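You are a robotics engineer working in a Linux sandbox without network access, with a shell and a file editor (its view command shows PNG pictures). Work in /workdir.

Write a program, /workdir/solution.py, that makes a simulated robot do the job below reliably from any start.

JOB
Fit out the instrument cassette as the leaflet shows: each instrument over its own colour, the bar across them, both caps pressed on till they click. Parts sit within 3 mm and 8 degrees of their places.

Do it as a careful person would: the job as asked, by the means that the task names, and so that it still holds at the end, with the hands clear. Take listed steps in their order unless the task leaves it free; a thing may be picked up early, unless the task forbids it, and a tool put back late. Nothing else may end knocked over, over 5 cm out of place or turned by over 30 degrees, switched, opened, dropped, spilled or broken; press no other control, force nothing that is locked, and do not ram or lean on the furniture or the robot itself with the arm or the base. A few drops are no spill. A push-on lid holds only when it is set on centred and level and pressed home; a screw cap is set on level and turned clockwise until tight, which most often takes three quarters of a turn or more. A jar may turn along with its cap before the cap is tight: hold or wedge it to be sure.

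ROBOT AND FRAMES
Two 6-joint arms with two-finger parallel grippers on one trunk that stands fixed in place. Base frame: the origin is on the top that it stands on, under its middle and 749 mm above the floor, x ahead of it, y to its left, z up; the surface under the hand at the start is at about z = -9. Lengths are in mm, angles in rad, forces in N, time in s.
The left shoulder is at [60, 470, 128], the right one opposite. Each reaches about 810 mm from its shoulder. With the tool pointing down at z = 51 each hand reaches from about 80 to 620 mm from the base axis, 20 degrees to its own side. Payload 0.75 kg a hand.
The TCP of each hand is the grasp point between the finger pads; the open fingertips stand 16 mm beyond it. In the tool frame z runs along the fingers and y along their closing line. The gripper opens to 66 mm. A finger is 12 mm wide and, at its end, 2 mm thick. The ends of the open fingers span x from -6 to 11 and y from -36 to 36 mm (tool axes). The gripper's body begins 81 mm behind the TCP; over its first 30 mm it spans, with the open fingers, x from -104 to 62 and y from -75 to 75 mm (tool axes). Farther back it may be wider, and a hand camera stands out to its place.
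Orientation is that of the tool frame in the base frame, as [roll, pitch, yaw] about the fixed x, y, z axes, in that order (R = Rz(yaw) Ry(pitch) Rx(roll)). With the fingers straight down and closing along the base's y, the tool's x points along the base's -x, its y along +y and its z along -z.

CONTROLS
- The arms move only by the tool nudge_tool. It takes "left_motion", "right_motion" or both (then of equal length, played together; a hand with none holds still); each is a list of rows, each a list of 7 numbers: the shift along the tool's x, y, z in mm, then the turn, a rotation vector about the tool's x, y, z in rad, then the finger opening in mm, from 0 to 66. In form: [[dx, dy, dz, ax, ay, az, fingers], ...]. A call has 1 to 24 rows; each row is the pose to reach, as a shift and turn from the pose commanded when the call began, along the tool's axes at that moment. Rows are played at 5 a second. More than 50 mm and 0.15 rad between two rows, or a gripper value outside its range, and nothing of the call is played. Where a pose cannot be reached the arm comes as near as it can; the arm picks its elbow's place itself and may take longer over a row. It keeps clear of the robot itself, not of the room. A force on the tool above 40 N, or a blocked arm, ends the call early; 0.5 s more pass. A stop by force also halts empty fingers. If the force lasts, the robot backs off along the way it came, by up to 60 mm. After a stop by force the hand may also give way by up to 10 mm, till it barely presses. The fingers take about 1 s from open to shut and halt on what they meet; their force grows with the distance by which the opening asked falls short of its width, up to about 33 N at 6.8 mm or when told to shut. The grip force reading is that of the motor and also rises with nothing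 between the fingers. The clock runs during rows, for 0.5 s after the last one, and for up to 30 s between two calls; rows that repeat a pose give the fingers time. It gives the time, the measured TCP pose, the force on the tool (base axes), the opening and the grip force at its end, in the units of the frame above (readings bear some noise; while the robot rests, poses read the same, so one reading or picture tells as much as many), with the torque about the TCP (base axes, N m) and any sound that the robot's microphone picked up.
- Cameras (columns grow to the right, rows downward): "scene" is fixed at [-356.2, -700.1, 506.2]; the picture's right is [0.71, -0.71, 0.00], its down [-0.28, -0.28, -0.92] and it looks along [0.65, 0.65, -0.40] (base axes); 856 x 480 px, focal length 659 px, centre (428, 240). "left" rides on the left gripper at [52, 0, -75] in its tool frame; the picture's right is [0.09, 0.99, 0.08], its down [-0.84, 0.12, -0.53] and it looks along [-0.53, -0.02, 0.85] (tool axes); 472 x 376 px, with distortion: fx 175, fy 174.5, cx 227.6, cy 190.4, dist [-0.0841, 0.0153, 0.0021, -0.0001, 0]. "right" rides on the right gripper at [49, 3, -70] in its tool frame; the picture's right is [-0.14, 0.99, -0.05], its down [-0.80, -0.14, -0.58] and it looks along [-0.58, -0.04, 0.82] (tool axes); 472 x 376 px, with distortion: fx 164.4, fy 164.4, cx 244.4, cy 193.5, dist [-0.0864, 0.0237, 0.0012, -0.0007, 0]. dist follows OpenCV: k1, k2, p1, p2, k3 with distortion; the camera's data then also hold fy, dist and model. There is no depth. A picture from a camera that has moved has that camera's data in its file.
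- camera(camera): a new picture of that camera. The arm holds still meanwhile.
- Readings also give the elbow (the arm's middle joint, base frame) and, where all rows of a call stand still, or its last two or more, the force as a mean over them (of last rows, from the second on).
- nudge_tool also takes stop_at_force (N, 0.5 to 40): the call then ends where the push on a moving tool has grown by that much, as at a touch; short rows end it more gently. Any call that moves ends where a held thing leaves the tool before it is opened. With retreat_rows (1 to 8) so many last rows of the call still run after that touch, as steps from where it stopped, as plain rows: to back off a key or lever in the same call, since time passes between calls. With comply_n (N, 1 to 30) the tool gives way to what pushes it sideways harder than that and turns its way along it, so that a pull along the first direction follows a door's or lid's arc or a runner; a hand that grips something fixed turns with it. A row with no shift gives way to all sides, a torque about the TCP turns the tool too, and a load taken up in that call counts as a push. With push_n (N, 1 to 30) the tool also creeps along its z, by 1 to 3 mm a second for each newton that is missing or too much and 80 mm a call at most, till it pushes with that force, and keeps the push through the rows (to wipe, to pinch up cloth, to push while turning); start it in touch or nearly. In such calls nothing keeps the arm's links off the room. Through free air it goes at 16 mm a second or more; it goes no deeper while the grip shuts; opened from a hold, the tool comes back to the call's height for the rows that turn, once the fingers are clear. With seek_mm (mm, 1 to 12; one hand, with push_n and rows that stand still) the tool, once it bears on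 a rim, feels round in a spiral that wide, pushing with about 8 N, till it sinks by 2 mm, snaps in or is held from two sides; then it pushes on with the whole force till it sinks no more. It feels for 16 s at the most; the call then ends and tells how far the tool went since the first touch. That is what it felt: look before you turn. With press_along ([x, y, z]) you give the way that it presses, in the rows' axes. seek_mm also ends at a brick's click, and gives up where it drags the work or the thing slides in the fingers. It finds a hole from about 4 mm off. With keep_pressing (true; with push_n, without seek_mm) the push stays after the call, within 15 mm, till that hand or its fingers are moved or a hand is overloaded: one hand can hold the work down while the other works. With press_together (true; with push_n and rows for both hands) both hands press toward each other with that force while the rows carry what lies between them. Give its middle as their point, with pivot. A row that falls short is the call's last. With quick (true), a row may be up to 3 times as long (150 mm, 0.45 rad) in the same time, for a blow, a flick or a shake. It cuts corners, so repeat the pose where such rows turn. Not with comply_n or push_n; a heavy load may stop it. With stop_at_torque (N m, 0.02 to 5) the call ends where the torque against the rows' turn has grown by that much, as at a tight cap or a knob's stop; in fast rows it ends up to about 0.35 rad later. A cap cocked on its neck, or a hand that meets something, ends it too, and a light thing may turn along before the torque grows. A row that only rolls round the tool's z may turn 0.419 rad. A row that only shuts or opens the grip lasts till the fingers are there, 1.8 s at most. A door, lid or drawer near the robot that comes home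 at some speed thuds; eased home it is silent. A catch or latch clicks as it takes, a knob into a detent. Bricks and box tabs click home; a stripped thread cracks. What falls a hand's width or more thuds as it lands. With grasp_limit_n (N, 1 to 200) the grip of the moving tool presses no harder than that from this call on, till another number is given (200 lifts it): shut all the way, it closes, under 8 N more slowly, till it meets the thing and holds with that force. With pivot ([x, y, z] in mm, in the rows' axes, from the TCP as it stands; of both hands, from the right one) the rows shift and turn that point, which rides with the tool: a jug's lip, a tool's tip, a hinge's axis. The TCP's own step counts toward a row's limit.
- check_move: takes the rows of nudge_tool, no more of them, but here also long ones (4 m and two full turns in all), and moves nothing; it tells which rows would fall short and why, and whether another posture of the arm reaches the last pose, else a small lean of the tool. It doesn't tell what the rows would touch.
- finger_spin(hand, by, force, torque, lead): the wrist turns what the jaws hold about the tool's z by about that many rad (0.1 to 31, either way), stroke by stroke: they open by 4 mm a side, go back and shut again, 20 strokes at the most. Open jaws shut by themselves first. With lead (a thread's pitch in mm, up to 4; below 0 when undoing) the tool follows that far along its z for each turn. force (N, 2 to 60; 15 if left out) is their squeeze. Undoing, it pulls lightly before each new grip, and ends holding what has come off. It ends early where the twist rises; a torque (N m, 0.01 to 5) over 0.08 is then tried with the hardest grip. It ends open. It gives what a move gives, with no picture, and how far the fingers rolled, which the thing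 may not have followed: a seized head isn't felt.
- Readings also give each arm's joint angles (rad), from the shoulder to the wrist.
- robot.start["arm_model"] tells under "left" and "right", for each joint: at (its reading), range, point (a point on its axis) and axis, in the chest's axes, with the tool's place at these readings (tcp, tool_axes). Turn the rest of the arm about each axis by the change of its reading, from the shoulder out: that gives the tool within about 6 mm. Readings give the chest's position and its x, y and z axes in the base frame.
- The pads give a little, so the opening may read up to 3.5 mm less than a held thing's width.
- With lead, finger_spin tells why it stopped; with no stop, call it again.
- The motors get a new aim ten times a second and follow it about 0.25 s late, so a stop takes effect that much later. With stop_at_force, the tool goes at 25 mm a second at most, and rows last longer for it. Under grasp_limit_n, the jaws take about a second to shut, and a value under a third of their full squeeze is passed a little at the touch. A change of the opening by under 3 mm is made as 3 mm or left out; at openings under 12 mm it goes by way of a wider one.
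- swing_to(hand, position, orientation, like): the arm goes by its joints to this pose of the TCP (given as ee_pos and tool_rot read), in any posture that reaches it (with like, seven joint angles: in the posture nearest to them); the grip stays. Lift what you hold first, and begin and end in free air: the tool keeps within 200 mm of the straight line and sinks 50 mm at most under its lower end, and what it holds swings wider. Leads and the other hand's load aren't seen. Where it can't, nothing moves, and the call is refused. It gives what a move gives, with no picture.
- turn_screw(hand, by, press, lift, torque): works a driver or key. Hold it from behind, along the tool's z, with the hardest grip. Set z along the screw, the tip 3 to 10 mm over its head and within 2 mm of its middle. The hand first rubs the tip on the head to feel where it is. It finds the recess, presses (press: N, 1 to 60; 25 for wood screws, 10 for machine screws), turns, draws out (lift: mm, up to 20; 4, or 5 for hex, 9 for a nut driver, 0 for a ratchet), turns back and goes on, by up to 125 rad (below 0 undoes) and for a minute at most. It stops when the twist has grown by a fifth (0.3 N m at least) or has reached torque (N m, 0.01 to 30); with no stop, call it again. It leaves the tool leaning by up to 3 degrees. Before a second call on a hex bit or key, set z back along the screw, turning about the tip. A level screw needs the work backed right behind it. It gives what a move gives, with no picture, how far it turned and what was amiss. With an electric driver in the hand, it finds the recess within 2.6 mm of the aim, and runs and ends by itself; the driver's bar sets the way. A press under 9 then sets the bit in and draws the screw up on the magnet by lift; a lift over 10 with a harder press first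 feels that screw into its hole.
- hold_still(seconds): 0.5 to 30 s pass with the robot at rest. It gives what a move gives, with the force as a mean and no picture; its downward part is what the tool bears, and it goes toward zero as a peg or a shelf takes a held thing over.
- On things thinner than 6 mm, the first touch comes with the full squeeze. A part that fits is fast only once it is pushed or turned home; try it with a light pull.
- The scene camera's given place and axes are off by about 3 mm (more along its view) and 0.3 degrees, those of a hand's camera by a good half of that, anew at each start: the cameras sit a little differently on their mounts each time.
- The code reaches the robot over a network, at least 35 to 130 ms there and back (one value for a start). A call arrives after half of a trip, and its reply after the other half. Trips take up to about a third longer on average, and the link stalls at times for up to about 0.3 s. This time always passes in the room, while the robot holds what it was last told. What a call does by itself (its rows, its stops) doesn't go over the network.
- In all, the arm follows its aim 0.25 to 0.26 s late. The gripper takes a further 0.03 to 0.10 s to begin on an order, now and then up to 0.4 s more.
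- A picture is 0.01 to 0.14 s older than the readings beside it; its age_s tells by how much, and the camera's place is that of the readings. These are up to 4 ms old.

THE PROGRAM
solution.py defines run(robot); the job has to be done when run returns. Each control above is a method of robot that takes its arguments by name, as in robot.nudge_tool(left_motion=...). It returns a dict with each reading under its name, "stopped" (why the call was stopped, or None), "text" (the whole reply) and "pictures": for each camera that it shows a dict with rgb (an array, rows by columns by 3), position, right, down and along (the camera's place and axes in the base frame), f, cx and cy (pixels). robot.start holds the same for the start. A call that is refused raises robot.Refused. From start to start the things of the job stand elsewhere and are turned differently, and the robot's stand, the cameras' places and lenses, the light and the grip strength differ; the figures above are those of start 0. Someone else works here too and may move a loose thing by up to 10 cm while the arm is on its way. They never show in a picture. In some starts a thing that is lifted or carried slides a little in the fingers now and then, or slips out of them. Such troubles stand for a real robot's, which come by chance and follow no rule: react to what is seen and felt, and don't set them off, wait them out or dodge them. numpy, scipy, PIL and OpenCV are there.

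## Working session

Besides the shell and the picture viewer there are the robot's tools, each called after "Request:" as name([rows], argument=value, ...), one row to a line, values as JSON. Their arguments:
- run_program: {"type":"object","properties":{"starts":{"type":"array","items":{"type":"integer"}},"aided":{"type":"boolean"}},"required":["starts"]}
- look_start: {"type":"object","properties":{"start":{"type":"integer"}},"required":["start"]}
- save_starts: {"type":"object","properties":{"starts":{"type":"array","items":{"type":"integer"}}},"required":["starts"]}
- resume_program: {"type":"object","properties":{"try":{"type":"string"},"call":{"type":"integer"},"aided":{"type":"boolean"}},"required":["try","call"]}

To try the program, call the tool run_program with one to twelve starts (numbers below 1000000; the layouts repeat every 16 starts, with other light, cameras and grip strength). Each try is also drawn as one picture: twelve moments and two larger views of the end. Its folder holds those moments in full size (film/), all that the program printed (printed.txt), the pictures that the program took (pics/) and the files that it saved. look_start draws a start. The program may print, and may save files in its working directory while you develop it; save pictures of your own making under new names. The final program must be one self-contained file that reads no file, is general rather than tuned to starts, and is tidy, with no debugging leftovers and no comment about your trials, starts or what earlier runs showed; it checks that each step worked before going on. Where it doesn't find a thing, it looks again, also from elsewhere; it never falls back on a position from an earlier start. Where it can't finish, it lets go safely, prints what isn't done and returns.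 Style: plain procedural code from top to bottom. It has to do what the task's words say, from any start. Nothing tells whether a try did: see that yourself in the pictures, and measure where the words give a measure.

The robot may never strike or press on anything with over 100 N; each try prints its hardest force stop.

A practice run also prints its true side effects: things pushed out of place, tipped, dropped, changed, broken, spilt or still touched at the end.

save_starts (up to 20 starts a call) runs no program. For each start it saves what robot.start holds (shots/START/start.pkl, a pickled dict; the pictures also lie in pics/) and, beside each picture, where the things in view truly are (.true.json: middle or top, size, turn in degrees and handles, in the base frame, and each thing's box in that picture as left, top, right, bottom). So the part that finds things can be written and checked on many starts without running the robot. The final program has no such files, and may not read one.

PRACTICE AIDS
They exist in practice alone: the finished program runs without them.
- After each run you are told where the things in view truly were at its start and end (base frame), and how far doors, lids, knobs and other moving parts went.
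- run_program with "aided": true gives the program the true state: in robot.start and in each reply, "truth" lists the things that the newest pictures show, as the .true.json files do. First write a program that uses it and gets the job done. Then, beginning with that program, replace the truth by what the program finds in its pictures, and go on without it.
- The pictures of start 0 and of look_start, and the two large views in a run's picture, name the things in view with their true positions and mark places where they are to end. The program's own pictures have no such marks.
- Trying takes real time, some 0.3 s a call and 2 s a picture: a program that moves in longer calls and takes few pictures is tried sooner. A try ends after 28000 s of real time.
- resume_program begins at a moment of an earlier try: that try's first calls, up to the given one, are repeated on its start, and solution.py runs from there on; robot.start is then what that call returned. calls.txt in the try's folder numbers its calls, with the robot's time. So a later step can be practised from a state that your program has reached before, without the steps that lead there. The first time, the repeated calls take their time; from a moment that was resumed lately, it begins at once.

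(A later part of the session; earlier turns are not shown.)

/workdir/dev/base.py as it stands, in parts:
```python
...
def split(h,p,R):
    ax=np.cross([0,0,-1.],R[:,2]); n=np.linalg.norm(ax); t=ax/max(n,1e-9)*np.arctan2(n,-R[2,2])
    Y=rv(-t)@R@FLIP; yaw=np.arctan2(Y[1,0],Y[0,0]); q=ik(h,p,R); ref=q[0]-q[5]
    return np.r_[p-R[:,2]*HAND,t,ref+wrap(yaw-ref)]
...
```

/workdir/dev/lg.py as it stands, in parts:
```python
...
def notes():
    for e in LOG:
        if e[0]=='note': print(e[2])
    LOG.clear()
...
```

View /workdir/v/a.png

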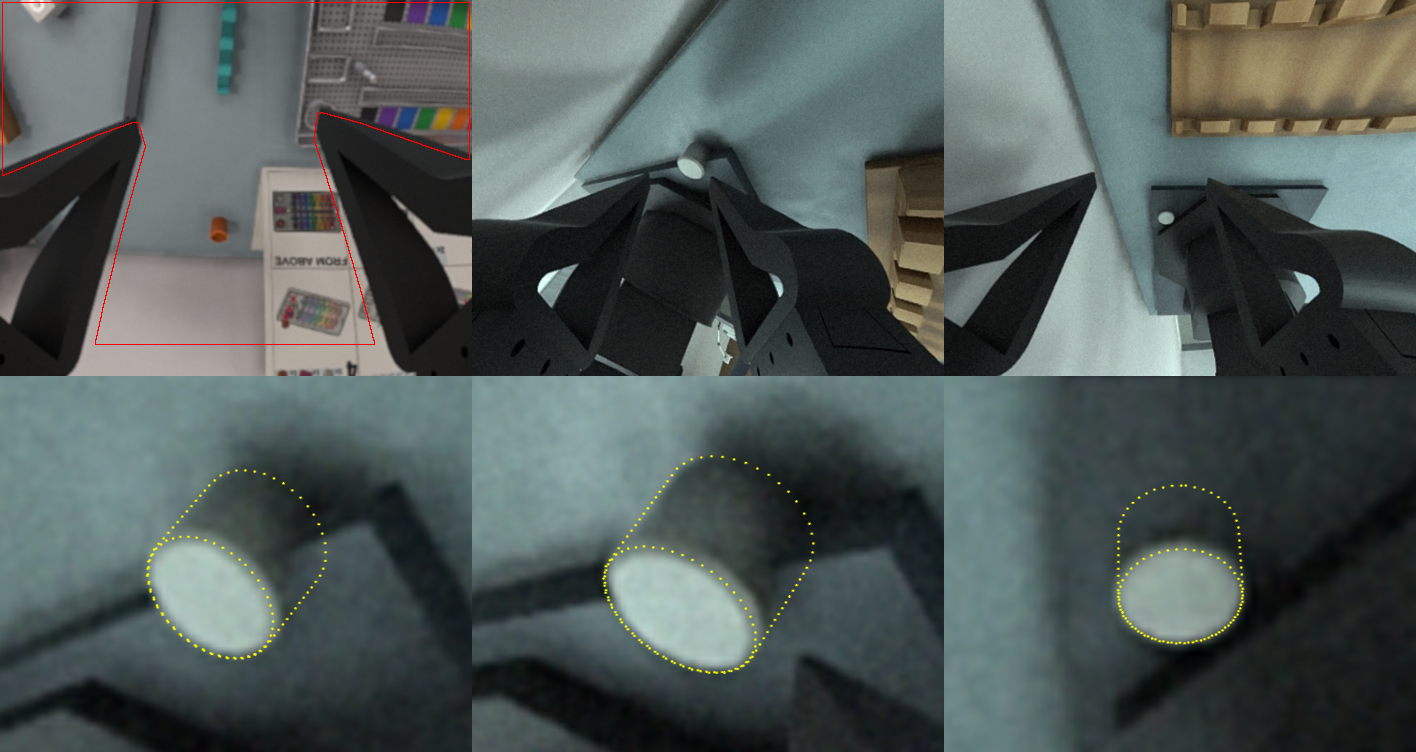

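```bash
cd /workdir && python3 - <<'E'
import glob,re
rows=[]
for f in sorted(glob.glob('runs/03[1-8]*/notes.txt')+glob.glob('runs/04*/notes.txt')):
    for blk in re.split(r'\d+ ==== ',open(f).read())[1:]:
        kind=blk.split('\n')[0]; m=re.search(r' plan (\w+) ([\d.]+) (.*)',blk)
        if not m: continue
        c=float(m[2]); sb=re.search(r'SETBACK (.*)',blk); st=re.findall(r'settle (.*)',blk); g=re.search(r'grip (\S+ \S+)',blk)
        if 5.5<c<30 or (c>=30 and kind not in('comb','bar')): rows.append((c,f[5:-10],kind,m[3][:48],st[-1:] ,g and g[1],sb and sb[1][-40:],blk.count(' hop ')))
for r in sorted(rows): print(*r)
E
```

```text
5.51 045_start100 comb [-18.24   0.    24.79] [ 0.32 -0.14 -0.94] [ 0.9 ['2 [ 0.17 -0.03 -0.77]'] 12.6 13.35 None 1
5.65 032_start38 black [-12.     1.2   16.79] [ 0.   -0.15 -0.99] [-1.  ['1 [-0.25 -1.45  9.88]'] None the fingers did not get round the black 0
5.84 045_start84 comb [-41.84   0.    24.62] [ 0.17  0.   -0.99] [-0.9 ['1 [0.38 0.37 0.8 ]'] 12.8 13.35 None 1
5.97 032_start38 red [14.71  2.3  13.77] [-0.17 -0.29 -0.94] [-0.99   ['1 [-0.48 -0.88  0.28]'] 9.7 10.67 the red does not go into its place 12
6.19 037_start75 bur holder [ 0.  0. 28.] [ 0.   -0.43 -0.9 ] [-1.  0.  0.] ['3 [ 1.88 -0.73  2.12]'] 21.3 20.81 None 1
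6.98 036_start75 bur holder [ 0.  0. 28.] [ 0.   -0.43 -0.9 ] [-1.  0.  0.] ['2 [ 0.68 -0.28 -0.87]'] 24.1 20.82 the fingers missed the bur holder 0
7.07 032_start38 black [ 2.71  1.16 14.03] [-0.17 -0.15 -0.97] [ 0.99 - ['1 [ 1.33 -0.34 10.96]'] None the fingers did not get round the black 0
7.3 038_start85 pot [-9.03  0.   29.21] [ 0.56 -0.12 -0.82] [ 0.83 - ['1 [ 0.23 -1.22  0.56]'] 27.5 27.24 None 1
7.71 037_start89 dispenser [-7.25  0.   28.62] [ 0.45  0.   -0.89] [-0.89   [] None the dispenser has moved 0
7.98 032_start38 red [14.71  2.3  13.77] [-0.17 -0.29 -0.94] [-0.99   ['2 [0.09 0.43 0.04]'] 9.7 10.67 the red does not go into its place 12
8.06 032_start38 yellow [-14.71   0.    14.12] [ 0.17 -0.   -0.99] [ 0.9 ['2 [ 0.59 -0.88  0.65]'] 9.7 10.67 None 1
8.57 033_start37 pot [-2.59 -4.49 29.79] [ 0.52  0.07 -0.85] [-0.47 - ['1 [-0.49  0.34 -0.05]'] 31.3 27.23 the fingers missed the pot 0
8.7 032_start38 red [14.71  2.3  13.77] [-0.17 -0.29 -0.94] [ 0.99 - ['1 [0.39 0.35 0.35]'] 9.9 10.67 the red does not go into its place 12
8.81 036_start75 bur holder [ 0.  0. 28.] [ 0.   -0.43 -0.9 ] [-1.  0.  0.] ['3 [-0.46 -0.96 -1.7 ]'] 22.8 20.82 the fingers missed the bur holder 0
9.47 036_start73 dispenser [-7.25  0.   28.62] [ 0.45  0.26 -0.85] [-0.89   ['1 [-0.49 -0.5  -1.37]'] 25.5 25.9 None 1
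9.67 032_start38 red [ 9.03  0.78 13.65] [-0.56 -0.12 -0.82] [-0.83   ['1 [-0.7   0.75  0.53]'] 9.7 10.67 None 1
10.25 037_start73 dispenser [-7.25  0.   28.62] [ 0.45  0.39 -0.8 ] [-0.89   ['1 [1.32 0.32 0.87]'] 30.8 25.89 None 2
11.02 036_start75 bur holder [ 0.  0. 28.] [ 0.   -0.43 -0.9 ] [-1.  0.  0.] ['1 [-0.28 -0.39  0.34]'] 25.5 20.82 the fingers missed the bur holder 0
11.83 032_start35 cap [-2.34 -1.35 19.62] [ 0.15  0.08 -0.99] [0.85 0. ['1 [-0.36 -0.22  0.26]'] 24.9 19.65 the fingers missed the cap 0
12.66 036_start75 bur holder [ 0.  0. 28.] [ 0.   -0.43 -0.9 ] [-1.  0.  0.] ['3 [0.7  0.65 1.45]'] 21.3 20.82 None 1
12.79 032_start35 cap [ 0.  0. 19.] [ 0.  0. -1.] [ 0.5  -0.87  0.  ] ['3 [-0.48 -3.64  4.05]'] 18.1 19.65 the cassette is not where it was 0
14.88 037_start91 bur holder [ 2.71  0.   28.62] [-0.17 -0.43 -0.89] [-0.99   ['2 [-0.13  1.77 -0.24]'] 21.3 20.85 None 1
16.36 046_start113 cap [ 6.28  3.62 19.62] [-0.59  0.11 -0.8 ] [ 0.77   ['3 [ 2.91 -0.36  2.93]'] 20.2 19.99 e commanded pose is now the measured one 0
30.0 032_start35 dispenser [ -0.   -10.73  23.19] [ 0.    0.83 -0.56] [-0.  ['1 [-0.06 -0.17 -0.03]'] 26.1 26.84 None 0
30.09 032_start38 dispenser [ 0.   10.73 22.53] [-0.   -0.83 -0.56] [ 0.     ['1 [-0.44 -0.94  1.27]'] 24.9 25.72 None 0
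30.3 032_start38 bur holder [ 0.   11.59 19.38] [-0.   -0.89 -0.45] [ 0.     ['2 [ 0.69 -0.48  0.46]'] 34.4 34.16 None 0
35.23 032_start38 pot [ 0.   11.71 21.67] [-0.   -0.9  -0.43] [ 0.     ['2 [-0.   -0.81  1.22]'] 26.4 27.17 None 0
36.3 034_start59 bur holder [ 0.   10.91 27.46] [-0.   -0.68 -0.73] [ 0.     ['3 [-0.82  1.08 -1.77]'] 36. 35.78 None 0
37.33 032_start38 cap [ -0.   -11.71  13.17] [ 0.    0.9  -0.43] [-0.  ['1 [-0.07  0.55  0.4 ]'] 17.5 19.02 None 0
39.88 032_start38 cap [ 0.    8.52 -2.3 ] [-0.   -0.66  0.76] [-0.   - ['1 [ 2.56 -5.56 17.13]'] None the fingers did not get round the cap 0
43.46 032_start38 cap [-0.   -7.34 -3.21] [0.   0.56 0.83] [-0.   -0.8 ['1 [ 4.17  4.01 15.6 ]'] None the fingers did not get round the cap 0
47.01 032_start35 cap [ -0.   -12.6   11.07] [ 0.    0.97 -0.25] [-0.  ['2 [-0.45  0.18 -1.21]'] 18.1 19.85 None 0
60.0 032_start38 cap [-2.29 25.83 14.81] [-0.03 -1.   -0.06] [-1.     ['1 [-0.58  0.16 -0.18]'] None None 0
60.03 032_start38 cap [ 4.17 26.2   8.6 ] [-0.07 -0.99 -0.15] [ 0.4  - ['1 [-0.25  0.98  0.1 ]'] None None 0
66.07 031_start17 cap [-0.27  2.06 30.93] [ 0.62  0.   -0.78] [-0.33 - ['1 [1.26 0.35 0.21]'] None None 0
68.05 033_start65 cap [-0.27  2.06 30.94] [ 0.62  0.   -0.78] [-0.33 - ['1 [ 1.03 -0.06  0.33]'] None None 0
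76.98 032_start35 cap [ 2.91 -0.54 33.59] [-0.1  -0.04 -0.99] [ 0.78   ['1 [ 0.58  0.79 -0.89]'] None None 0
```

```bash
cd /workdir && ls src dev && cat src/65_plan.py
```

```text
dev:
95_drop.py
95_resume.py
95_test.py
a1.py
a10.py
a11.py
a12.py
a13.py
a2.py
a3.py
a4.py
a5.py
a6.py
a7.py
a8.py
a9.py
b1.py
b2.py
b3.py
b4.py
bar.pkl
bars.pkl
base.py
c0.py
c1.py
c2.py
c3.py
c3b.py
c4.py
c5.py
c6.py
c7.py
c8.py
c9.py
cal.pkl
cal2.pkl
cal3.pkl
cam.py
chk.pkl
d1.py
d2.py
d3.py
d4.py
d5.py
d6.py
droptest.txt
e1.py
e2.py
e3.py
e4.py
e5.py
ed.py
f1.py
f2.py
f3.py
f4.py
f5.py
f6.py
f7.py
f8.py
f9.py
fits.py
fv.py
fw.py
g1.py
g2.py
g3.py
g4.py
g5.py
g6.py
g7.py
h1.py
h10.py
h11.py
h12.py
h13.py
h14.py
h2.py
h3.py
h4.py
h5.py
h6.py
h7.py
h8.py
h9.py
harness.py
k1.py
k2.py
k3.py
k4.py
k5.py
k6.py
kin.py
lay.py
lg.py
lint.py
lying.pkl
mont.py
mosaic.npy
n.sh
p6.pkl
plot.py
pv.py
q1.py
q2.py
q3.py
q4.py
q5.py
q6.py
q7.py
q7a.txt
q7b.txt
q8.py
q9.py
r1.py
r2.py
r3.py
r4.py
r5.py
r6.py
r7.py
r8.py
s1.py
s2.py
s3.py
s4.py
s5.py
s6.py
s7.py
s8.py
s9.py
sm.py
sol.py
solution_035_final.py
solution_039_final.py
src_023
src_026
src_033
src_034
src_037
src_038
src_045
survey_snip.txt
t_cap.sh

src:
00_head.py
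10_geometry.py
20_motion.py
30_camera.py
40_cassette.py
50_obstacles.py
55_outline.py
60_parts.py
65_plan.py
68_look.py
70_handle.py
90_run.py
# ---------------------------------------------------------------- planning

def grips_of(kind):
    """Ways to hold a part: cost, fingertips' place on it, yaw of the hand, width held."""
    size, ways = size_of(kind), (0, np.pi)
    if kind in INSTRUMENTS:
        return [(abs(x) / 30, (x, 0, -2.5), yaw, size[1]) for x in (0, -12, 12, -23, 23) for yaw in ways]
    if kind == "comb":
        return [(abs(x * np.cos(yaw) + 2) / 10 - 1.1, (x * WORLD["scale"], 0, 8), yaw, size[1])
                for x in TEETH for yaw in ways]
    if kind == "bar":
        return [(abs(x - 39) / 25, (-x * np.cos(yaw), 0, 4), yaw, size[1]) for x in TEETH for yaw in ways]
    if kind == "bur holder":
        return [(1.5 * (i % 2), (0, 0, 12), i * np.pi / 2, size[1 - i % 2]) for i in range(4)]
    count, height = {"dispenser": (4, 12), "pot": (12, 13), "cap": (12, 3)}[kind]
    return [(0, (0, 0, height), 2 * np.pi * i / count, size[1]) for i in range(count)]


def turned_copies(kind, place):
    """The poses in which a part looks the same as in this one."""
    count = 1 if kind in INSTRUMENTS else {"dispenser": 4, "pot": 12, "cap": 12}.get(kind, 2)
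    return [place @ pose(turn=(0, 0, 2 * np.pi * i / count)) for i in range(count)]


def overlook(hand, part, tool, shift=(0, 0, 0)):
    """A free pose, as like this one of the tool as may be, from which its camera takes in a part."""
    middle, size = middle_of(part["kind"], part["place"]), size_of(part["kind"])[0]
    leans = {(0, 0): 0.5, (-0.35, 0): 1, (0.6, 0): 5, (0.5, -0.3): 5, (0.5, 0.3): 5, (0, -0.5): 5, (-0.4, -0.4): 5}
    aims = [(0, pose(middle - tool[:3, 3]) @ tool)]
    aims += [(rank + cost, pointing_down(middle, yaw_of(tool) + np.pi + turn, lean))
             for rank, turn in enumerate((0, 0.7, -0.7, 1.5, -1.5, 3.1)) for lean, cost in leans.items()]
    best = parking(hand), np.inf
    for (cost, aim), share in itertools.product(sorted(aims, key=lambda aim: aim[0]), (1, 0.6, 0.2)):
        if best[1] < cost + 0.5:
            break
        wanted = aim @ pose(np.multiply(shift, share) + (0.25 * size - 20, 0, -90 - 0.3 * size))
        stand = drawn_in(hand, wanted)
        cramped = max(10 - clearances(hand, stand, WIDE_OPEN).min(), 0) + 100 * (not reachable(hand, stand))
        cost += cramped + cramped ** 2 / 10 + length(stand[:3, 3] - wanted[:3, 3]) / 20 + 4 * (1 - share)
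        if cost < best[1] and (stand[0, 3] > 280 or robot_agrees(hand, [stand], WIDE_OPEN)):
            best = stand, cost
    return best[0]


def strain(hand, tool, opening, least=-4):
    """The cost of being near joint limits or obstacles at a pose and above it; inf if too near."""
    joints = np.array([joints_for(hand, raised(tool, height)) for height in (0, 60)])
    margin = np.minimum(joints - JOINT_LOW, JOINT_HIGH - joints).min()
    if margin < 0.07:
        return np.inf
    room = np.inf
    for height in (0, 8, 16, 30):
        room = min(room, *clearances(hand, raised(tool, height), opening))
        if room < least:
            return np.inf
    return 6 * max(0, 0.35 - margin) + 0.15 * max(0, 8 - room) + 2 * max(0, 1.5 - room)


def robot_agrees(hand, poses, opening):
    """Whether the robot, which keeps clear of its own body, would go through these poses."""
    if "robot" not in WORLD: return True  #DBG
    knots = [joints_for(hand, tool) for tool in (parking(hand), *poses)]
    path = [*np.linspace(ARMS[hand]["command"], knots[0], 4)[1:-1], *np.linspace(*knots[:2], 5), *knots[2:]]
    reply = WORLD["robot"].check_move(**rows_for(hand, path, opening))
    if reply.get(hand + " hand would fall short"): note("refused", reply["text"][:120])  #DBG
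    return not reply.get(hand + " hand would fall short")


def upright_options(part):
    """Ways to come at an upright part: cost, the tool's pose on it before and after gripping, width, gap.

    A part that is not a rod tips to follow fingers that lean sideways.
    """
    rod = part["kind"] in INSTRUMENTS
    for (cost, spot, yaw, width), pitch, lean in itertools.product(grips_of(part["kind"]), PITCHES, LEANS):
        tips = pointing_down(np.add(spot, (0, 0, 5 * abs(pitch) + max(0, 1 - apply(part["place"], spot)[2]))), yaw)
        back, pivot = pose(turn=(0, pitch, 0)) @ pose((0, 0, -TCP_TO_TIP)), 8 * rod
        leaning = (raised(tips, 0.4 * width * abs(lean) * (not rod))
                   @ pose((0, 0, -pivot), (lean, 0, 0)) @ pose((0, 0, pivot)) @ back)
        cost += 5 * pitch ** 2 + 1.5 * max(0, -pitch) + (5 * abs(lean) if rod else 9 * abs(lean) ** 0.5)
        yield {"cost": cost, "approach": leaning, "grip": leaning if rod else tips @ back,
               "width": width, "gap": PICK_GAP, "rest": pose()}


def righting_options(part):
    """Ways to take up a part that has fallen over and rest it on an edge, from where it tips toward upright.

    The hand leans one way to grip and the other way to let go; a comb is taken by a tooth for that.
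    Failing this, a long part is gripped across and rolled over sideways, or just moved as it lies.
    """
    kind, size, place = part["kind"], size_of(part["kind"]), part["place"]
    corners = np.vstack(shape_of(kind)[0])
    teeth_free = kind == "comb" and place[2, 2] > -0.6
    spots = [np.multiply((x, 0, 19.5), WORLD["scale"]) for x in TEETH[1:5]] if teeth_free else [size * (0, 0, 0.5)]
    for spot, quarter in itertools.product(spots, range(4)):
        base, by_tooth = pointing_down(spot, quarter * np.pi / 2), teeth_free and quarter % 2
        if kind in LONG and not by_tooth:
            middle = apply(place, (spot[0], 0, size[2] / 2))
            tips = pointing_down(middle + (0, 0, 3), yaw_of(place) + np.pi * (quarter // 2))
            swings = [(inverse(place) @ tips, (0.75 * (-1) ** quarter * (not teeth_free), 0, 0), 9 * teeth_free)]
        elif abs((place @ base)[2, 1]) < 0.4:
            plumb = np.arctan2(-(place @ base)[2, 0], -(place @ base)[2, 2])
            swings = [(base @ pose(turn=(0, plumb - np.sign(plumb) * lean, 0)),
                       (0, np.sign(plumb) * min(1.25 - lean, abs(plumb) - lean, 0.8), 0), 20 * (lean - 0.6) ** 2)
                      for lean in (0, 0.25, 0.45, 0.6, 0.75)]
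        else:
            continue
        for tips, turn, cost in swings:
            grip = tips @ pose((0, 0, 3 - TCP_TO_TIP))
            rest = pointing_down((0, 0, 0)) @ pose(turn=turn) @ inverse(grip)
            rest = pose(turn=(0, 0, -yaw_of(rest))) @ pose(-middle_of(kind, rest)) @ rest
            width = 13 * WORLD["scale"] if by_tooth else np.ptp(apply(inverse(grip), corners)[:, 1])
            yield {"cost": cost + abs(spot[0]) / 10, "approach": grip, "grip": grip, "width": width,
                   "gap": NARROW_GAP if by_tooth else PICK_GAP, "rest": raised(rest, -apply(rest, corners)[:, 2].min())}


def plan_move(part, places):
    """The best way for one hand to take a part to one of these poses, or None. Fresh grips are preferred."""
    best, targets = {"cost": np.inf}, [copy for place in places for copy in turned_copies(part["kind"], place)]
    options = list(upright_options(part) if upright(part["place"]) else righting_options(part))
    for option, tried in itertools.product(options, part["tried"]):
        option["cost"] += 2 * (length((option["grip"] - tried)[:3, :3].ravel()) < 0.3)
    options += [dict(option, gap=NARROW_GAP, cost=option["cost"] + 3) for option in options]
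    for option, hand in itertools.product(sorted(options, key=lambda option: option["cost"]), SIDES):
        if option["cost"] > best["cost"] - 0.3:
            break
        pick, width, opening = part["place"] @ option["approach"], option["width"], option["width"] + option["gap"]
        if option["cost"] + strain(hand, pick, opening) >= best["cost"] - 0.05:
            continue
        cost = option["cost"] + max(strain(hand, pick, closing) for closing in np.linspace(opening, width + 1, 3))
        costs = [cost + strain(hand, target @ option["rest"] @ option["grip"], width + RELEASE_GAP,
                               least=0 if len(part["tried"]) < 4 else -3) for target in targets]
        if min(costs) < best["cost"] - 0.05 and robot_agrees(hand, [raised(pick, 60), pick], opening):
            target = targets[np.argmin(costs)] @ option["rest"]
            best = dict(option, part=part, hand=hand, cost=min(costs), target=target)
    return best if "hand" in best else None


def floor_plan(but):
    """The sides of the outlines of all that stands on the table but one part."""
    return [ConvexHull(np.array(hull)[:, :2]).equations for hull in occupied(but) + WORLD["rails"]]


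def room_at(outlines, points):
    """How far each of these points is from the nearest outline."""
    return np.min([(points[:, :2] @ sides[:, :2].T + sides[:, 2]).max(1) for sides in outlines], axis=0)


def free_places(part, near):
    """A few poses on the bare table with room all round the part, as near to a point as there are."""
    outlines, places = floor_plan(but=part), []
    spots = itertools.product(range(160, 450, 20), range(-320, 401, 20))
    for spot in sorted(spots, key=lambda spot: length(np.subtract(spot, near))):
        if len(places) < 12 and all(length(place[:2, 3] - spot) > 70 for place in places):
            for yaw in np.arange(4) * np.pi / 4 if size_of(part["kind"])[0] > 30 else (0, np.pi / 4):
                place = pose((*spot, 0), (0, 0, yaw))
                if room_at(outlines, apply(place, keel(part["kind"]))).min() > 42:
                    places.append(place)
    return places


def plan_slide(part):
    """A way to slide a part to a roomier spot, or None. The fingers bear on its rear, so that it does not tip."""
    kind, place, outlines, options = part["kind"], part["place"], floor_plan(but=part), []
    top = np.r_[middle_of(kind, place)[:2], apply(place, box(size_of(kind)))[:, 2].max()]
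    ways = sorted(circle(SLIDE), key=lambda way: -room_at(outlines, np.linspace(top, top + way, 6)).sum())[:3]
    for hand, yaw, pitch, lean in itertools.product(SIDES, np.arange(0, 6.2, 0.13), PITCHES, (0, 0.6, -0.6, 0.7, -0.7)):
        tool = pointing_down(top, yaw) @ pose(turn=(lean, 0, 0)) @ pose(turn=(0, pitch, 0))
        fingers = apply(tool, hand_points(0)[0])
        touching = fingers[fingers[:, 2] < fingers[:, 2].min() + 0.3].mean(0)
        for way in ways if reachable(hand, tool) else ():
            start = pose(top - touching - 0.36 * size_of(kind)[1] * way / SLIDE) @ tool
            cost = lean ** 2 + pitch ** 2 + strain(hand, start, SLIDE_GAP, least=-5)
            if cost < np.inf:
                options.append((cost + strain(hand, pose(way) @ start, 0), hand, start, way))
    for cost, hand, start, way in sorted(options, key=lambda option: option[0]):
        if cost < np.inf and robot_agrees(hand, [raised(start, 60), raised(start, -3), pose(way) @ start], 0):
            grip = inverse(place) @ start
            return {"part": part, "hand": hand, "cost": cost, "approach": grip, "grip": grip, "way": way}
    return None


def plan_step(part, seat):
    """A move that takes a part into a seat or else to a handier place on the table, or None."""
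    note_obstacles(but=part)
    target = WORLD["cassette"] @ seat
    plan = upright(part["place"]) and plan_move(part, [target])
    if plan:
        return dict(plan, seat=inverse(WORLD["cassette"]) @ plan["target"])
    plan = plan_move(part, free_places(part, target[:2, 3] - (170, 0)))
    if plan:
        return dict(plan, cost=plan["cost"] + 30)
    plan = plan_slide(part)
    return plan and dict(plan, cost=plan["cost"] + 60)
```

```bash
cd /workdir && cat src/90_run.py && cat src/70_handle.py
```

```text
# ---------------------------------------------------------------- the job

def wake(robot):
    """Set up the state from the first readings, with rough guesses for what is still unseen."""
    WORLD.clear()
    WORLD.update(robot=robot, table=-5.0, scale=1.0, cassette=pose((340, 50, FLOOR_HEIGHT), (0, 0, -np.pi / 2)),
                 parts=[], walls=[], leaflets=[], rails=[], obstacles=[], berth=BERTHS[0], clicks=0, working="left")
    for hand in SIDES:
        ARMS[hand] = {"opening": WIDE_OPEN, "load": None, "lag": JOINT_LAG.copy(), "errors": 0 * ARM_ERRORS,
                      "tints": np.ones((1, 3))}
    take_readings(robot.start, restart=True)
    for hand, arm in ARMS.items():
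        arm["mount"] = inverse(forward_kinematics(hand, arm["joints"])) @ stated_pose(robot.start["pictures"][hand])


def leaflet_steps(colours):
    """The kinds of part and their seats in the cassette, in the order of the leaflet."""
    steps = [("comb", (SLOTS[3], y, 0)) for y in (COMB_ROW, -COMB_ROW)]
    steps += [(kind, (x, 0, INSTRUMENT_SEAT)) for kind, x in zip(colours, SLOTS)]
    steps += [*POCKETS.items(), ("bar", (SLOTS[3], 0, BAR_SEAT))]
    steps += [("cap", (x, 0, CAP_SEAT)) for x in POSTS]
    return [(kind, pose(np.multiply(spot, WORLD["scale"]), (0, 0, np.pi / 2 * (kind in INSTRUMENTS))))
            for kind, spot in steps]


def prepare():
    """Calibrate the arms, find everything and return the steps to take."""
    for hand in SIDES:
        park(hand)
    steps = leaflet_steps(slot_colours(calibrate()))
    WORLD["leaflets"] = find_leaflets(np.vstack([look_ahead(hand) for hand in SIDES]))
    survey([kind for kind, _ in steps])
    return steps


def best_plan(parts, seat):
    """The best first move for getting one of these parts into a seat; its hand gets the table.

    The margins in the hulls of walls and leaflets are drawn on only where there is no other way.
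    """
    for berth in BERTHS:
        WORLD["berth"] = berth
        plans = [plan for part in parts for plan in [plan_step(part, seat)] if plan]
        if plans:
            plan = min(plans, key=lambda plan: plan["cost"])
            note_obstacles(but=plan["part"])
            take_turn(plan["hand"])
            return plan
    raise RuntimeError("the next part is out of reach" if parts else "the next part was not found")


def fit_in(kind, seat):
    """Get a part of this kind into a seat. After a setback or a move on the table, look for it afresh."""
    parts = [part for part in WORLD["parts"] if part["kind"] == kind and "seat" not in part]
    for attempt in range(14):
        note("====", kind)  #DBG
        try:
            if attempt:
                back_off(WORLD["working"])
                find_cassette(WORLD["working"])
                if find_again(parts[0]):
                    return
            plan = best_plan(parts, seat)
            parts = [plan["part"]]
            look_over(plan["part"], plan["hand"], plan["part"]["place"] @ plan["approach"])
            plan = best_plan(parts, seat)
            note("plan", plan["hand"], plan["cost"], plan["grip"][:3, 3], plan["approach"][:3, 2], plan["grip"][:3, 0])  #DBG
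            if "way" in plan:
                slide(plan)
                continue
            pick_up(plan)
            if "seat" in plan:
                return put_in(plan["hand"], plan["seat"])
            set_down(plan["hand"], plan["target"] @ inverse(ARMS[plan["hand"]]["load"]["held"]))
        except (Setback, WORLD["robot"].Refused) as setback:
            print(round(WORLD["reply"]["time_s"]), end=" "); note("SETBACK", setback)  #DBG
            print(f"Trying again: {setback}")
    raise RuntimeError(f"the {kind} could not be fitted")


def retire():
    """Put down whatever is held and take both hands clear."""
    for hand in sorted(SIDES, key=lambda hand: hand != WORLD["working"]):
        for _ in range(3):
            try:
                back_off(hand)
                park(hand)
                break
            except (Setback, WORLD["robot"].Refused) as setback:
                print(f"While clearing the hands: {setback}")


def run(robot):
    """Do the job, or as much of it as can be done in order, and leave the hands clear."""
    wake(robot)
    steps = leaflet_steps(INSTRUMENTS)
    try:
        steps = prepare()
        while steps:
            fit_in(*steps[0])
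            steps.pop(0)
        print("The cassette is fitted out.")
    except Exception as trouble:
        print(traceback.format_exc()[-500:])  #DBG
        print(f"Stopped, as {trouble}. Not fitted: {', '.join(kind for kind, _ in steps)}.")
    retire()


job = run  #DBG
def run(robot):  #DBG
    try: job(robot)  #DBG
    except Exception: print(traceback.format_exc()[-500:])  #DBG
    note("cpu", time.process_time())  #DBG
    pickle.dump(LOG, open("log.pkl", "wb"))  #DBG
    open("notes.txt", "w").write("".join("%.0f %s\n" % e[1:] for e in LOG if e[0] == "note"))  #DBG
# ---------------------------------------------------------------- handling

def measurable(picture, kind, place):
    """Which shifts and turns of a part a close view tells. A bar's ends must both show for its lengthwise one."""
    in_view = pixels_of(picture, box(size_of(kind)), place)[:, 1].min() > 8
    return np.array([kind != "bar" or in_view, 1, 1, 1, 1, 1])


def measure_held(hand, gain):
    """Measure how the part sits in the fingers, if that raises its support by gain; return the picture.

    A cap is too small for that and is taken to sit as it was gripped.
    """
    load, picture = ARMS[hand]["load"], look(hand)
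    kind, tool = load["part"]["kind"], picture["tool"]
    if kind == "cap":
        note("held", picture["id"], np.zeros(6), 0.0, 0.0); LOG.append(("fit", picture["id"], kind, tool @ load["held"], "held"))  #DBG
        return picture
    unmasked = dict(picture, free=np.pad(np.ones(np.subtract(picture["free"].shape, 6), np.float32), 3))
    unmasked["free"][int(picture["cy"] + 0.6 * picture["fy"]):] = 0
    place, pads = tool @ load["held"], tool @ pose((0, 0, TCP_TO_TIP - 2))
    spread = 1, 0.3, 1, 0.03 * (kind not in INSTRUMENTS), 0.025, 0.015 * (kind not in ROUND)
    spread = spread * measurable(picture, kind, place)
    before = fit_part([unmasked], kind, place, np.zeros(6), (1,))[1]
    place, support = fit_part([unmasked], kind, place, spread, (3, 1.5, 1), frame=pads)
    note("held", picture["id"], WORLD["edges"][1][:6] * (1, 1, 1, 1000, 1000, 1000), float(before), support)  #DBG
    if support > max(before + gain, 0.4):
        note("changed")  #DBG
        load["held"] = inverse(tool) @ place
    LOG.append(("fit", picture["id"], kind, tool @ load["held"], "held"))  #DBG
    return picture


def hover_over(plan, opening):
    """Bring the fingers just above a part and measure it anew; return how far they have yet to sink."""
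    hand, part = plan["hand"], plan["part"]
    kind, pick = part["kind"], part["place"] @ plan["approach"]
    hover = extent(kind, part["place"])[:, 2].max() + 14 - tips_of(pick)[2]
    travel(hand, raised(pick, hover + 35))
    follow(hand, [raised(pick, hover)], opening)
    picture = look(hand)
    spread = freedom(kind, part["place"]) * measurable(picture, kind, part["place"])
    place, support = fit_part([picture], kind, part["place"], spread)
    note("near", picture["id"], (inverse(part["place"]) @ place)[:3, 3], support)  #DBG
    LOG.append(("fit", picture["id"], kind, place, "near"))  #DBG
    part["tried"].append(plan["grip"])
    if support < 0.35:
        raise Setback(f"the {kind} has moved")
    part["place"] = place
    return hover


def slide(plan):
    """Slide a part along the table as planned, pressing lightly on its top with the shut fingers."""
    hover_over(plan, SLIDE_GAP)
    hand, part = plan["hand"], plan["part"]
    path = [pose(way) @ part["place"] @ plan["approach"] for way in np.linspace((0, 0, 0), plan["way"], 6)]
    set_fingers(hand, 0)
    settle(hand, raised(path[0], 6), 1.8)
    follow(hand, [raised(tool, -3) for tool in path], step=6, free=False)
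    part["place"] = pose(plan["way"]) @ part["place"]
    follow(hand, [raised(path[-1], 60)], step=20)


def pick_up(plan):
    """Grip a part as planned and lift it."""
    hand, part, width = plan["hand"], plan["part"], plan["width"]
    hover = hover_over(plan, width + plan["gap"])
    kind, place, pick = part["kind"], part["place"], part["place"] @ plan["approach"]
    for height, tolerance in ((hover - 12, 2.5), (0, 1.8)):
        if settle(hand, raised(pick, height), tolerance)[2] > 2.5 * tolerance:
            raise Setback(f"the fingers did not get round the {kind}")
    set_fingers(hand, 0)
    note("grip", WORLD["reply"][hand + "_gripper_width"], width, (inverse(pick) @ tool_pose(hand))[:3, 3])  #DBG
    if not holds(hand, width, skew=length(turn_of(inverse(plan["grip"]) @ plan["approach"]))):
        raise Setback(f"the fingers missed the {kind}")

    # The fingers have drawn the part onto their middle and squared it up.
    miss = inverse(tool_pose(hand)) @ pick
    held = pose(miss[:3, 3] * (1, 0, 1), turn_of(miss) * (0, 1, 0)) @ inverse(plan["grip"])
    ARMS[hand]["load"] = {"part": part, "width": width, "held": held, "pick": pick}
    follow(hand, [raised(pick, height) for height in (15, max(CARRY_HEIGHT - place[2, 3], 40))], step=20, free=False)
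    measure_held(hand, gain=-0.1)


def let_go(hand, tool):
    """Open the fingers a little and draw them back and up from this pose."""
    ARMS[hand]["load"], back = None, tool @ pose((0, 0, -15))
    opening = min(WORLD["reply"][hand + "_gripper_width"] + 1.5 + RELEASE_GAP, WIDE_OPEN)
    set_fingers(hand, ARMS[hand]["opening"] or opening)
    for height in (0, 48):
        follow(hand, [drawn_in(hand, raised(back, height), margin=0.02)], step=20, free=height > 0)


def set_down(hand, tool):
    """Lower the held part till the tool has this pose or the fingers near the table, and let go."""
    load = ARMS[hand]["load"]
    fingers = apply(tool, hand_points(round(load["width"] + RELEASE_GAP))[0])
    tool = raised(tool, max(0, 2.5 - fingers[:, 2].min()))
    travel(hand, raised(tool, 60))
    follow(hand, [raised(tool, 10)], step=20, free=False)
    follow(hand, [raised(tool, -2)], step=6, free=False)
    load["part"]["place"] = tool @ load["held"]
    let_go(hand, tool)


def back_off(hand):
    """After a setback, put back what a hand still holds and get it clear of the table."""
    load, tool, width = ARMS[hand]["load"], tool_pose(hand), WORLD["reply"][hand + "_gripper_width"]
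    if load and width > 3:
        load["width"] = width + 1
        follow(hand, [drawn_in(hand, raised(tool, max(CARRY_HEIGHT + 15 - tips_of(tool)[2], 5)), margin=0.02)], step=20)
        set_down(hand, load["pick"])
    elif load or tips_of(tool)[2] < CARRY_HEIGHT:
        if load:
            load["part"]["place"] = pose((tool @ load["held"])[:3, 3] * (1, 1, 0))
        let_go(hand, tool)


def entry_height(kind):
    """How far above its seat a part first meets what guides it there."""
    heights = {"comb": RAIL_TOP, "bar": POST_TOP - BAR_SEAT, "cap": POST_TOP - CAP_SEAT}
    return heights.get(kind, 11 if kind in INSTRUMENTS else RIM_TOP) * WORLD["scale"]


def over_seat(hand, seat, height, offset=(0, 0)):
    """The tool pose that has the held part this high over a seat in the cassette."""
    return WORLD["cassette"] @ seat @ pose((*offset, height)) @ inverse(ARMS[hand]["load"]["held"])


def seat_miss(hand, seat):
    """How far the two ends of the held part are from their places in a seat."""
    load = ARMS[hand]["load"]
    ends = keel(load["part"]["kind"])[[0, -1]]
    return apply(inverse(WORLD["cassette"] @ seat) @ tool_pose(hand) @ load["held"], ends) - ends


def line_up(hand):
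    """Measure the held part and the cassette at once; how far the cassette has moved, nan if unseen."""
    before = cassette_box((288, 179, 0))
    seen = track_cassette(measure_held(hand, gain=0.12))
    return length(cassette_box((288, 179, 0)) - before).max() if seen else np.nan


def lower_into(hand, seat):
    """Set the held part down on its seat, again and again with a better aim till it goes in."""
    kind, clicks = ARMS[hand]["load"]["part"]["kind"], WORLD["clicks"]
    entry, aim, start = entry_height(kind), np.zeros(2), WORLD["cassette"][:3, 3]
    for attempt in range(12):
        follow(hand, [over_seat(hand, seat, entry + 8, aim)], step=20, free=attempt == 0)
        if (attempt % 2 == 0 and line_up(hand) > 10) or length(WORLD["cassette"][:3, 3] - start) > 12:
            raise Setback("the cassette has moved")
        search = 0.5 * max(attempt - 3, 0) ** 0.5 * np.array([np.cos(2.4 * attempt), np.sin(2.4 * attempt)])
        follow(hand, [over_seat(hand, seat, entry + above, aim + search) for above in (3, -8)], step=6, free=False)
        miss = seat_miss(hand, seat)
        note("hop", attempt, aim + search, miss.ravel(), np.array(WORLD["reply"][hand + "_force"]))  #DBG
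        aim = np.clip(aim - 0.4 * (miss.mean(0)[:2] - search), -3, 3)
        if miss[:, 2].mean() > entry - ({"comb": 1.5, "cap": 0}.get(kind, 3) if attempt > 1 else 3):
            continue
        follow(hand, [over_seat(hand, seat, -3, aim + search)], step=6, free=False)
        if kind in LONG:
            line_up(hand)
        miss = seat_miss(hand, seat)
        note("down", miss.ravel(), np.array(WORLD["reply"][hand + "_force"]))  #DBG
        down = miss[:, 2].max() < {"bar": 13, "cap": 3.5}.get(kind, 6) or WORLD["clicks"] > clicks
        if down and (kind not in INSTRUMENTS or abs(miss[0, 0]) < 1.3):
            return aim + search
    raise Setback(f"the {kind} does not go into its place")


def press_till_click(hand, home, clicks):
    """Press down ever harder till more than so many clicks have been heard or the tool slips below home."""
    start = tool_pose(hand)
    for depth in range(6, 37, 3):
        sunk = home[2, 3] - tool_pose(hand)[2, 3]
        if WORLD["clicks"] > clicks or sunk > 4 or WORLD["reply"][hand + "_force"][2] > 33:
            break
        follow(hand, [raised(start, -depth)], step=4, free=False)
        note("press", depth, (tool_pose(hand) - start)[:3, 3], np.array(WORLD["reply"][hand + "_force"]))  #DBG
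    relax(hand)


def press_on_top(hand, part, tool, clicks):
    """Press a cap that sits loosely on its post home with the tips of the shut fingers."""
    tool = pose(apply(part["place"], size_of("cap") * (0, 0, 1)) - tips_of(tool)) @ tool
    follow(hand, [raised(tool, 30)], 0)
    settle(hand, raised(tool, 10), 1.5)
    follow(hand, [tool], step=6, free=False)
    press_till_click(hand, tool, clicks)
    follow(hand, [raised(tool, 50)], step=20)


def sits(kind, place, seat):
    """Whether a measured pose is that of a seat in the cassette."""
    misses = [inverse(WORLD["cassette"] @ seat) @ copy for copy in turned_copies(kind, place)]
    miss = max(misses, key=np.trace)
    shift, turn = middle_of(kind, miss) - middle_of(kind, pose()), turn_of(miss) * (1, 1, kind not in ROUND)
    return np.all(abs(shift) < (2.6, 2.6, 3.8 if kind in GREY else 3)) and length(turn) < 0.12


def check_seated(hand, part, tool):
    """See from either side of a tool pose whether a part sits in its seat."""
    kind, pictures = part["kind"], [view_of(part, hand, tool, (0, 90 * side, 0)) for side in (-1, 1)]
    for picture in pictures:
        view = locate_cassette(picture)
        if view is not None:
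            picture["view"] = WORLD["cassette"] @ view
        else: note("no cassette", picture["id"])  #DBG
    spread = 3, 3, 4, 0.005 * (kind not in INSTRUMENTS), 0.015, 0.05 * (kind not in ROUND)
    frame, floor = raised(part["place"], 0.8 * size_of(kind)[2]), entry_height(kind) if part["seat"][2, 3] < 1 else -1
    place, support = fit_part(pictures, kind, part["place"], spread, frame=frame, floor=floor)
    LOG.extend(("fit", picture["id"], kind, place, "check") for picture in pictures)  #DBG
    note("check", picture["id"], WORLD["edges"][1][:6] * (1, 1, 1, 1000, 1000, 1000), support)  #DBG
    return support > {"bar": 0.36, "black": 0.43}.get(kind, 0.5) and sits(kind, place, part["seat"])


def put_in(hand, seat):
    """Carry the held part to its seat in the cassette, set it in, let go and make sure that it sits."""
    part, clicks = ARMS[hand]["load"]["part"], WORLD["clicks"]
    for x, y, z in ((0, 0, 0), (0, 0, 20), (-30, 0, 20), (0, 30 * SIDES[hand], 20)):
        travel(hand, pose((x, y, z)) @ over_seat(hand, seat, CARRY_HEIGHT - seat[2, 3]))
        if line_up(hand) < 5:
            break
    else:
        raise Setback("the cassette is not where it was")
    aim = lower_into(hand, seat)
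    tool = over_seat(hand, seat, 0, aim)
    if part["kind"] == "cap":
        press_till_click(hand, tool, clicks)
    part["place"], part["seat"] = WORLD["cassette"] @ seat, seat
    let_go(hand, tool)
    if part["kind"] == "cap" and WORLD["clicks"] > clicks:
        return
    if not check_seated(hand, part, tool):
        raise Setback(f"the {part['kind']} does not sit right")
    if part["kind"] == "cap":
        press_on_top(hand, part, tool, clicks)
        if WORLD["clicks"] == clicks:
            raise Setback("the cap has not clicked")
```

```bash
cd /workdir && cat dev/s8.py && for d in runs/04[0-6]_start*; do [ -f $d/notes.txt ] && awk -v d=$d '/==== /{k=$3} /^[0-9]+ plan/{ if (k=="cap") printf "%s ", $4 } END{print d}' $d/notes.txt; done | tail -50
```

```text
from lg import *
for r,s,ids in ((44,100,(56,74,81)),(44,101,(80,100,115)),(44,93,(95,)),(44,106,(103,117)),(44,97,(87,94,101)),(43,100,(94,172))):
    L,P=load(r,s)
    W=[e for e in L if e[0]=='world'][0]; WORLD.update(pickle.loads(W[1]),berth=7); WORLD.pop('robot',None)
    for i in ids:
        e=[e for e in L if e[0]=='fit' and e[4]=='lies' and e[1]==i][0]
        part=min([p for p in WORLD['parts'] if p['kind']==e[2]],key=lambda p:length(p['place'][:3,3]-e[3][:3,3]))
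        if e[2]=='bar': WORLD['parts']=[p for p in WORLD['parts'] if p['kind']!='comb']
        part['place']=e[3]; t=time.time()
        pl=plan_step(part,pose((0,33,0)))
        print(r,s,i,e[2],pl and (pl['hand'],round(pl['cost'],1),pl['grip'][:3,3],pl.get('width'),'target' in pl and (pl['target'][:3,3],pl['target'][2,:3])),round(time.time()-t))
runs/040_start100
runs/041_start100
runs/042_start100
runs/043_start100
runs/043_start101
runs/043_start102
runs/043_start103
runs/043_start104
runs/043_start105
runs/043_start106
runs/043_start108
runs/043_start96
runs/043_start97
runs/043_start98
runs/043_start99
runs/044_start100
runs/044_start101
runs/044_start104
runs/044_start106
runs/044_start107
runs/044_start90
runs/044_start93
runs/044_start94
runs/044_start95
runs/044_start97
runs/045_start100
runs/045_start101
runs/045_start106
runs/045_start84
runs/045_start86
runs/045_start87
runs/045_start88
runs/045_start89
runs/045_start93
runs/045_start97
0.31 1.42 runs/046_start109
0.89 1.41 runs/046_start110
0.28 0.28 runs/046_start111
0.32 0.86 runs/046_start112
0.52 16.36 runs/046_start113
0.28 0.92 runs/046_start114
0.26 1.41 runs/046_start115
0.33 0.47 0.47 runs/046_start116
runs/046_start117
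0.29 0.43 runs/046_start118
```

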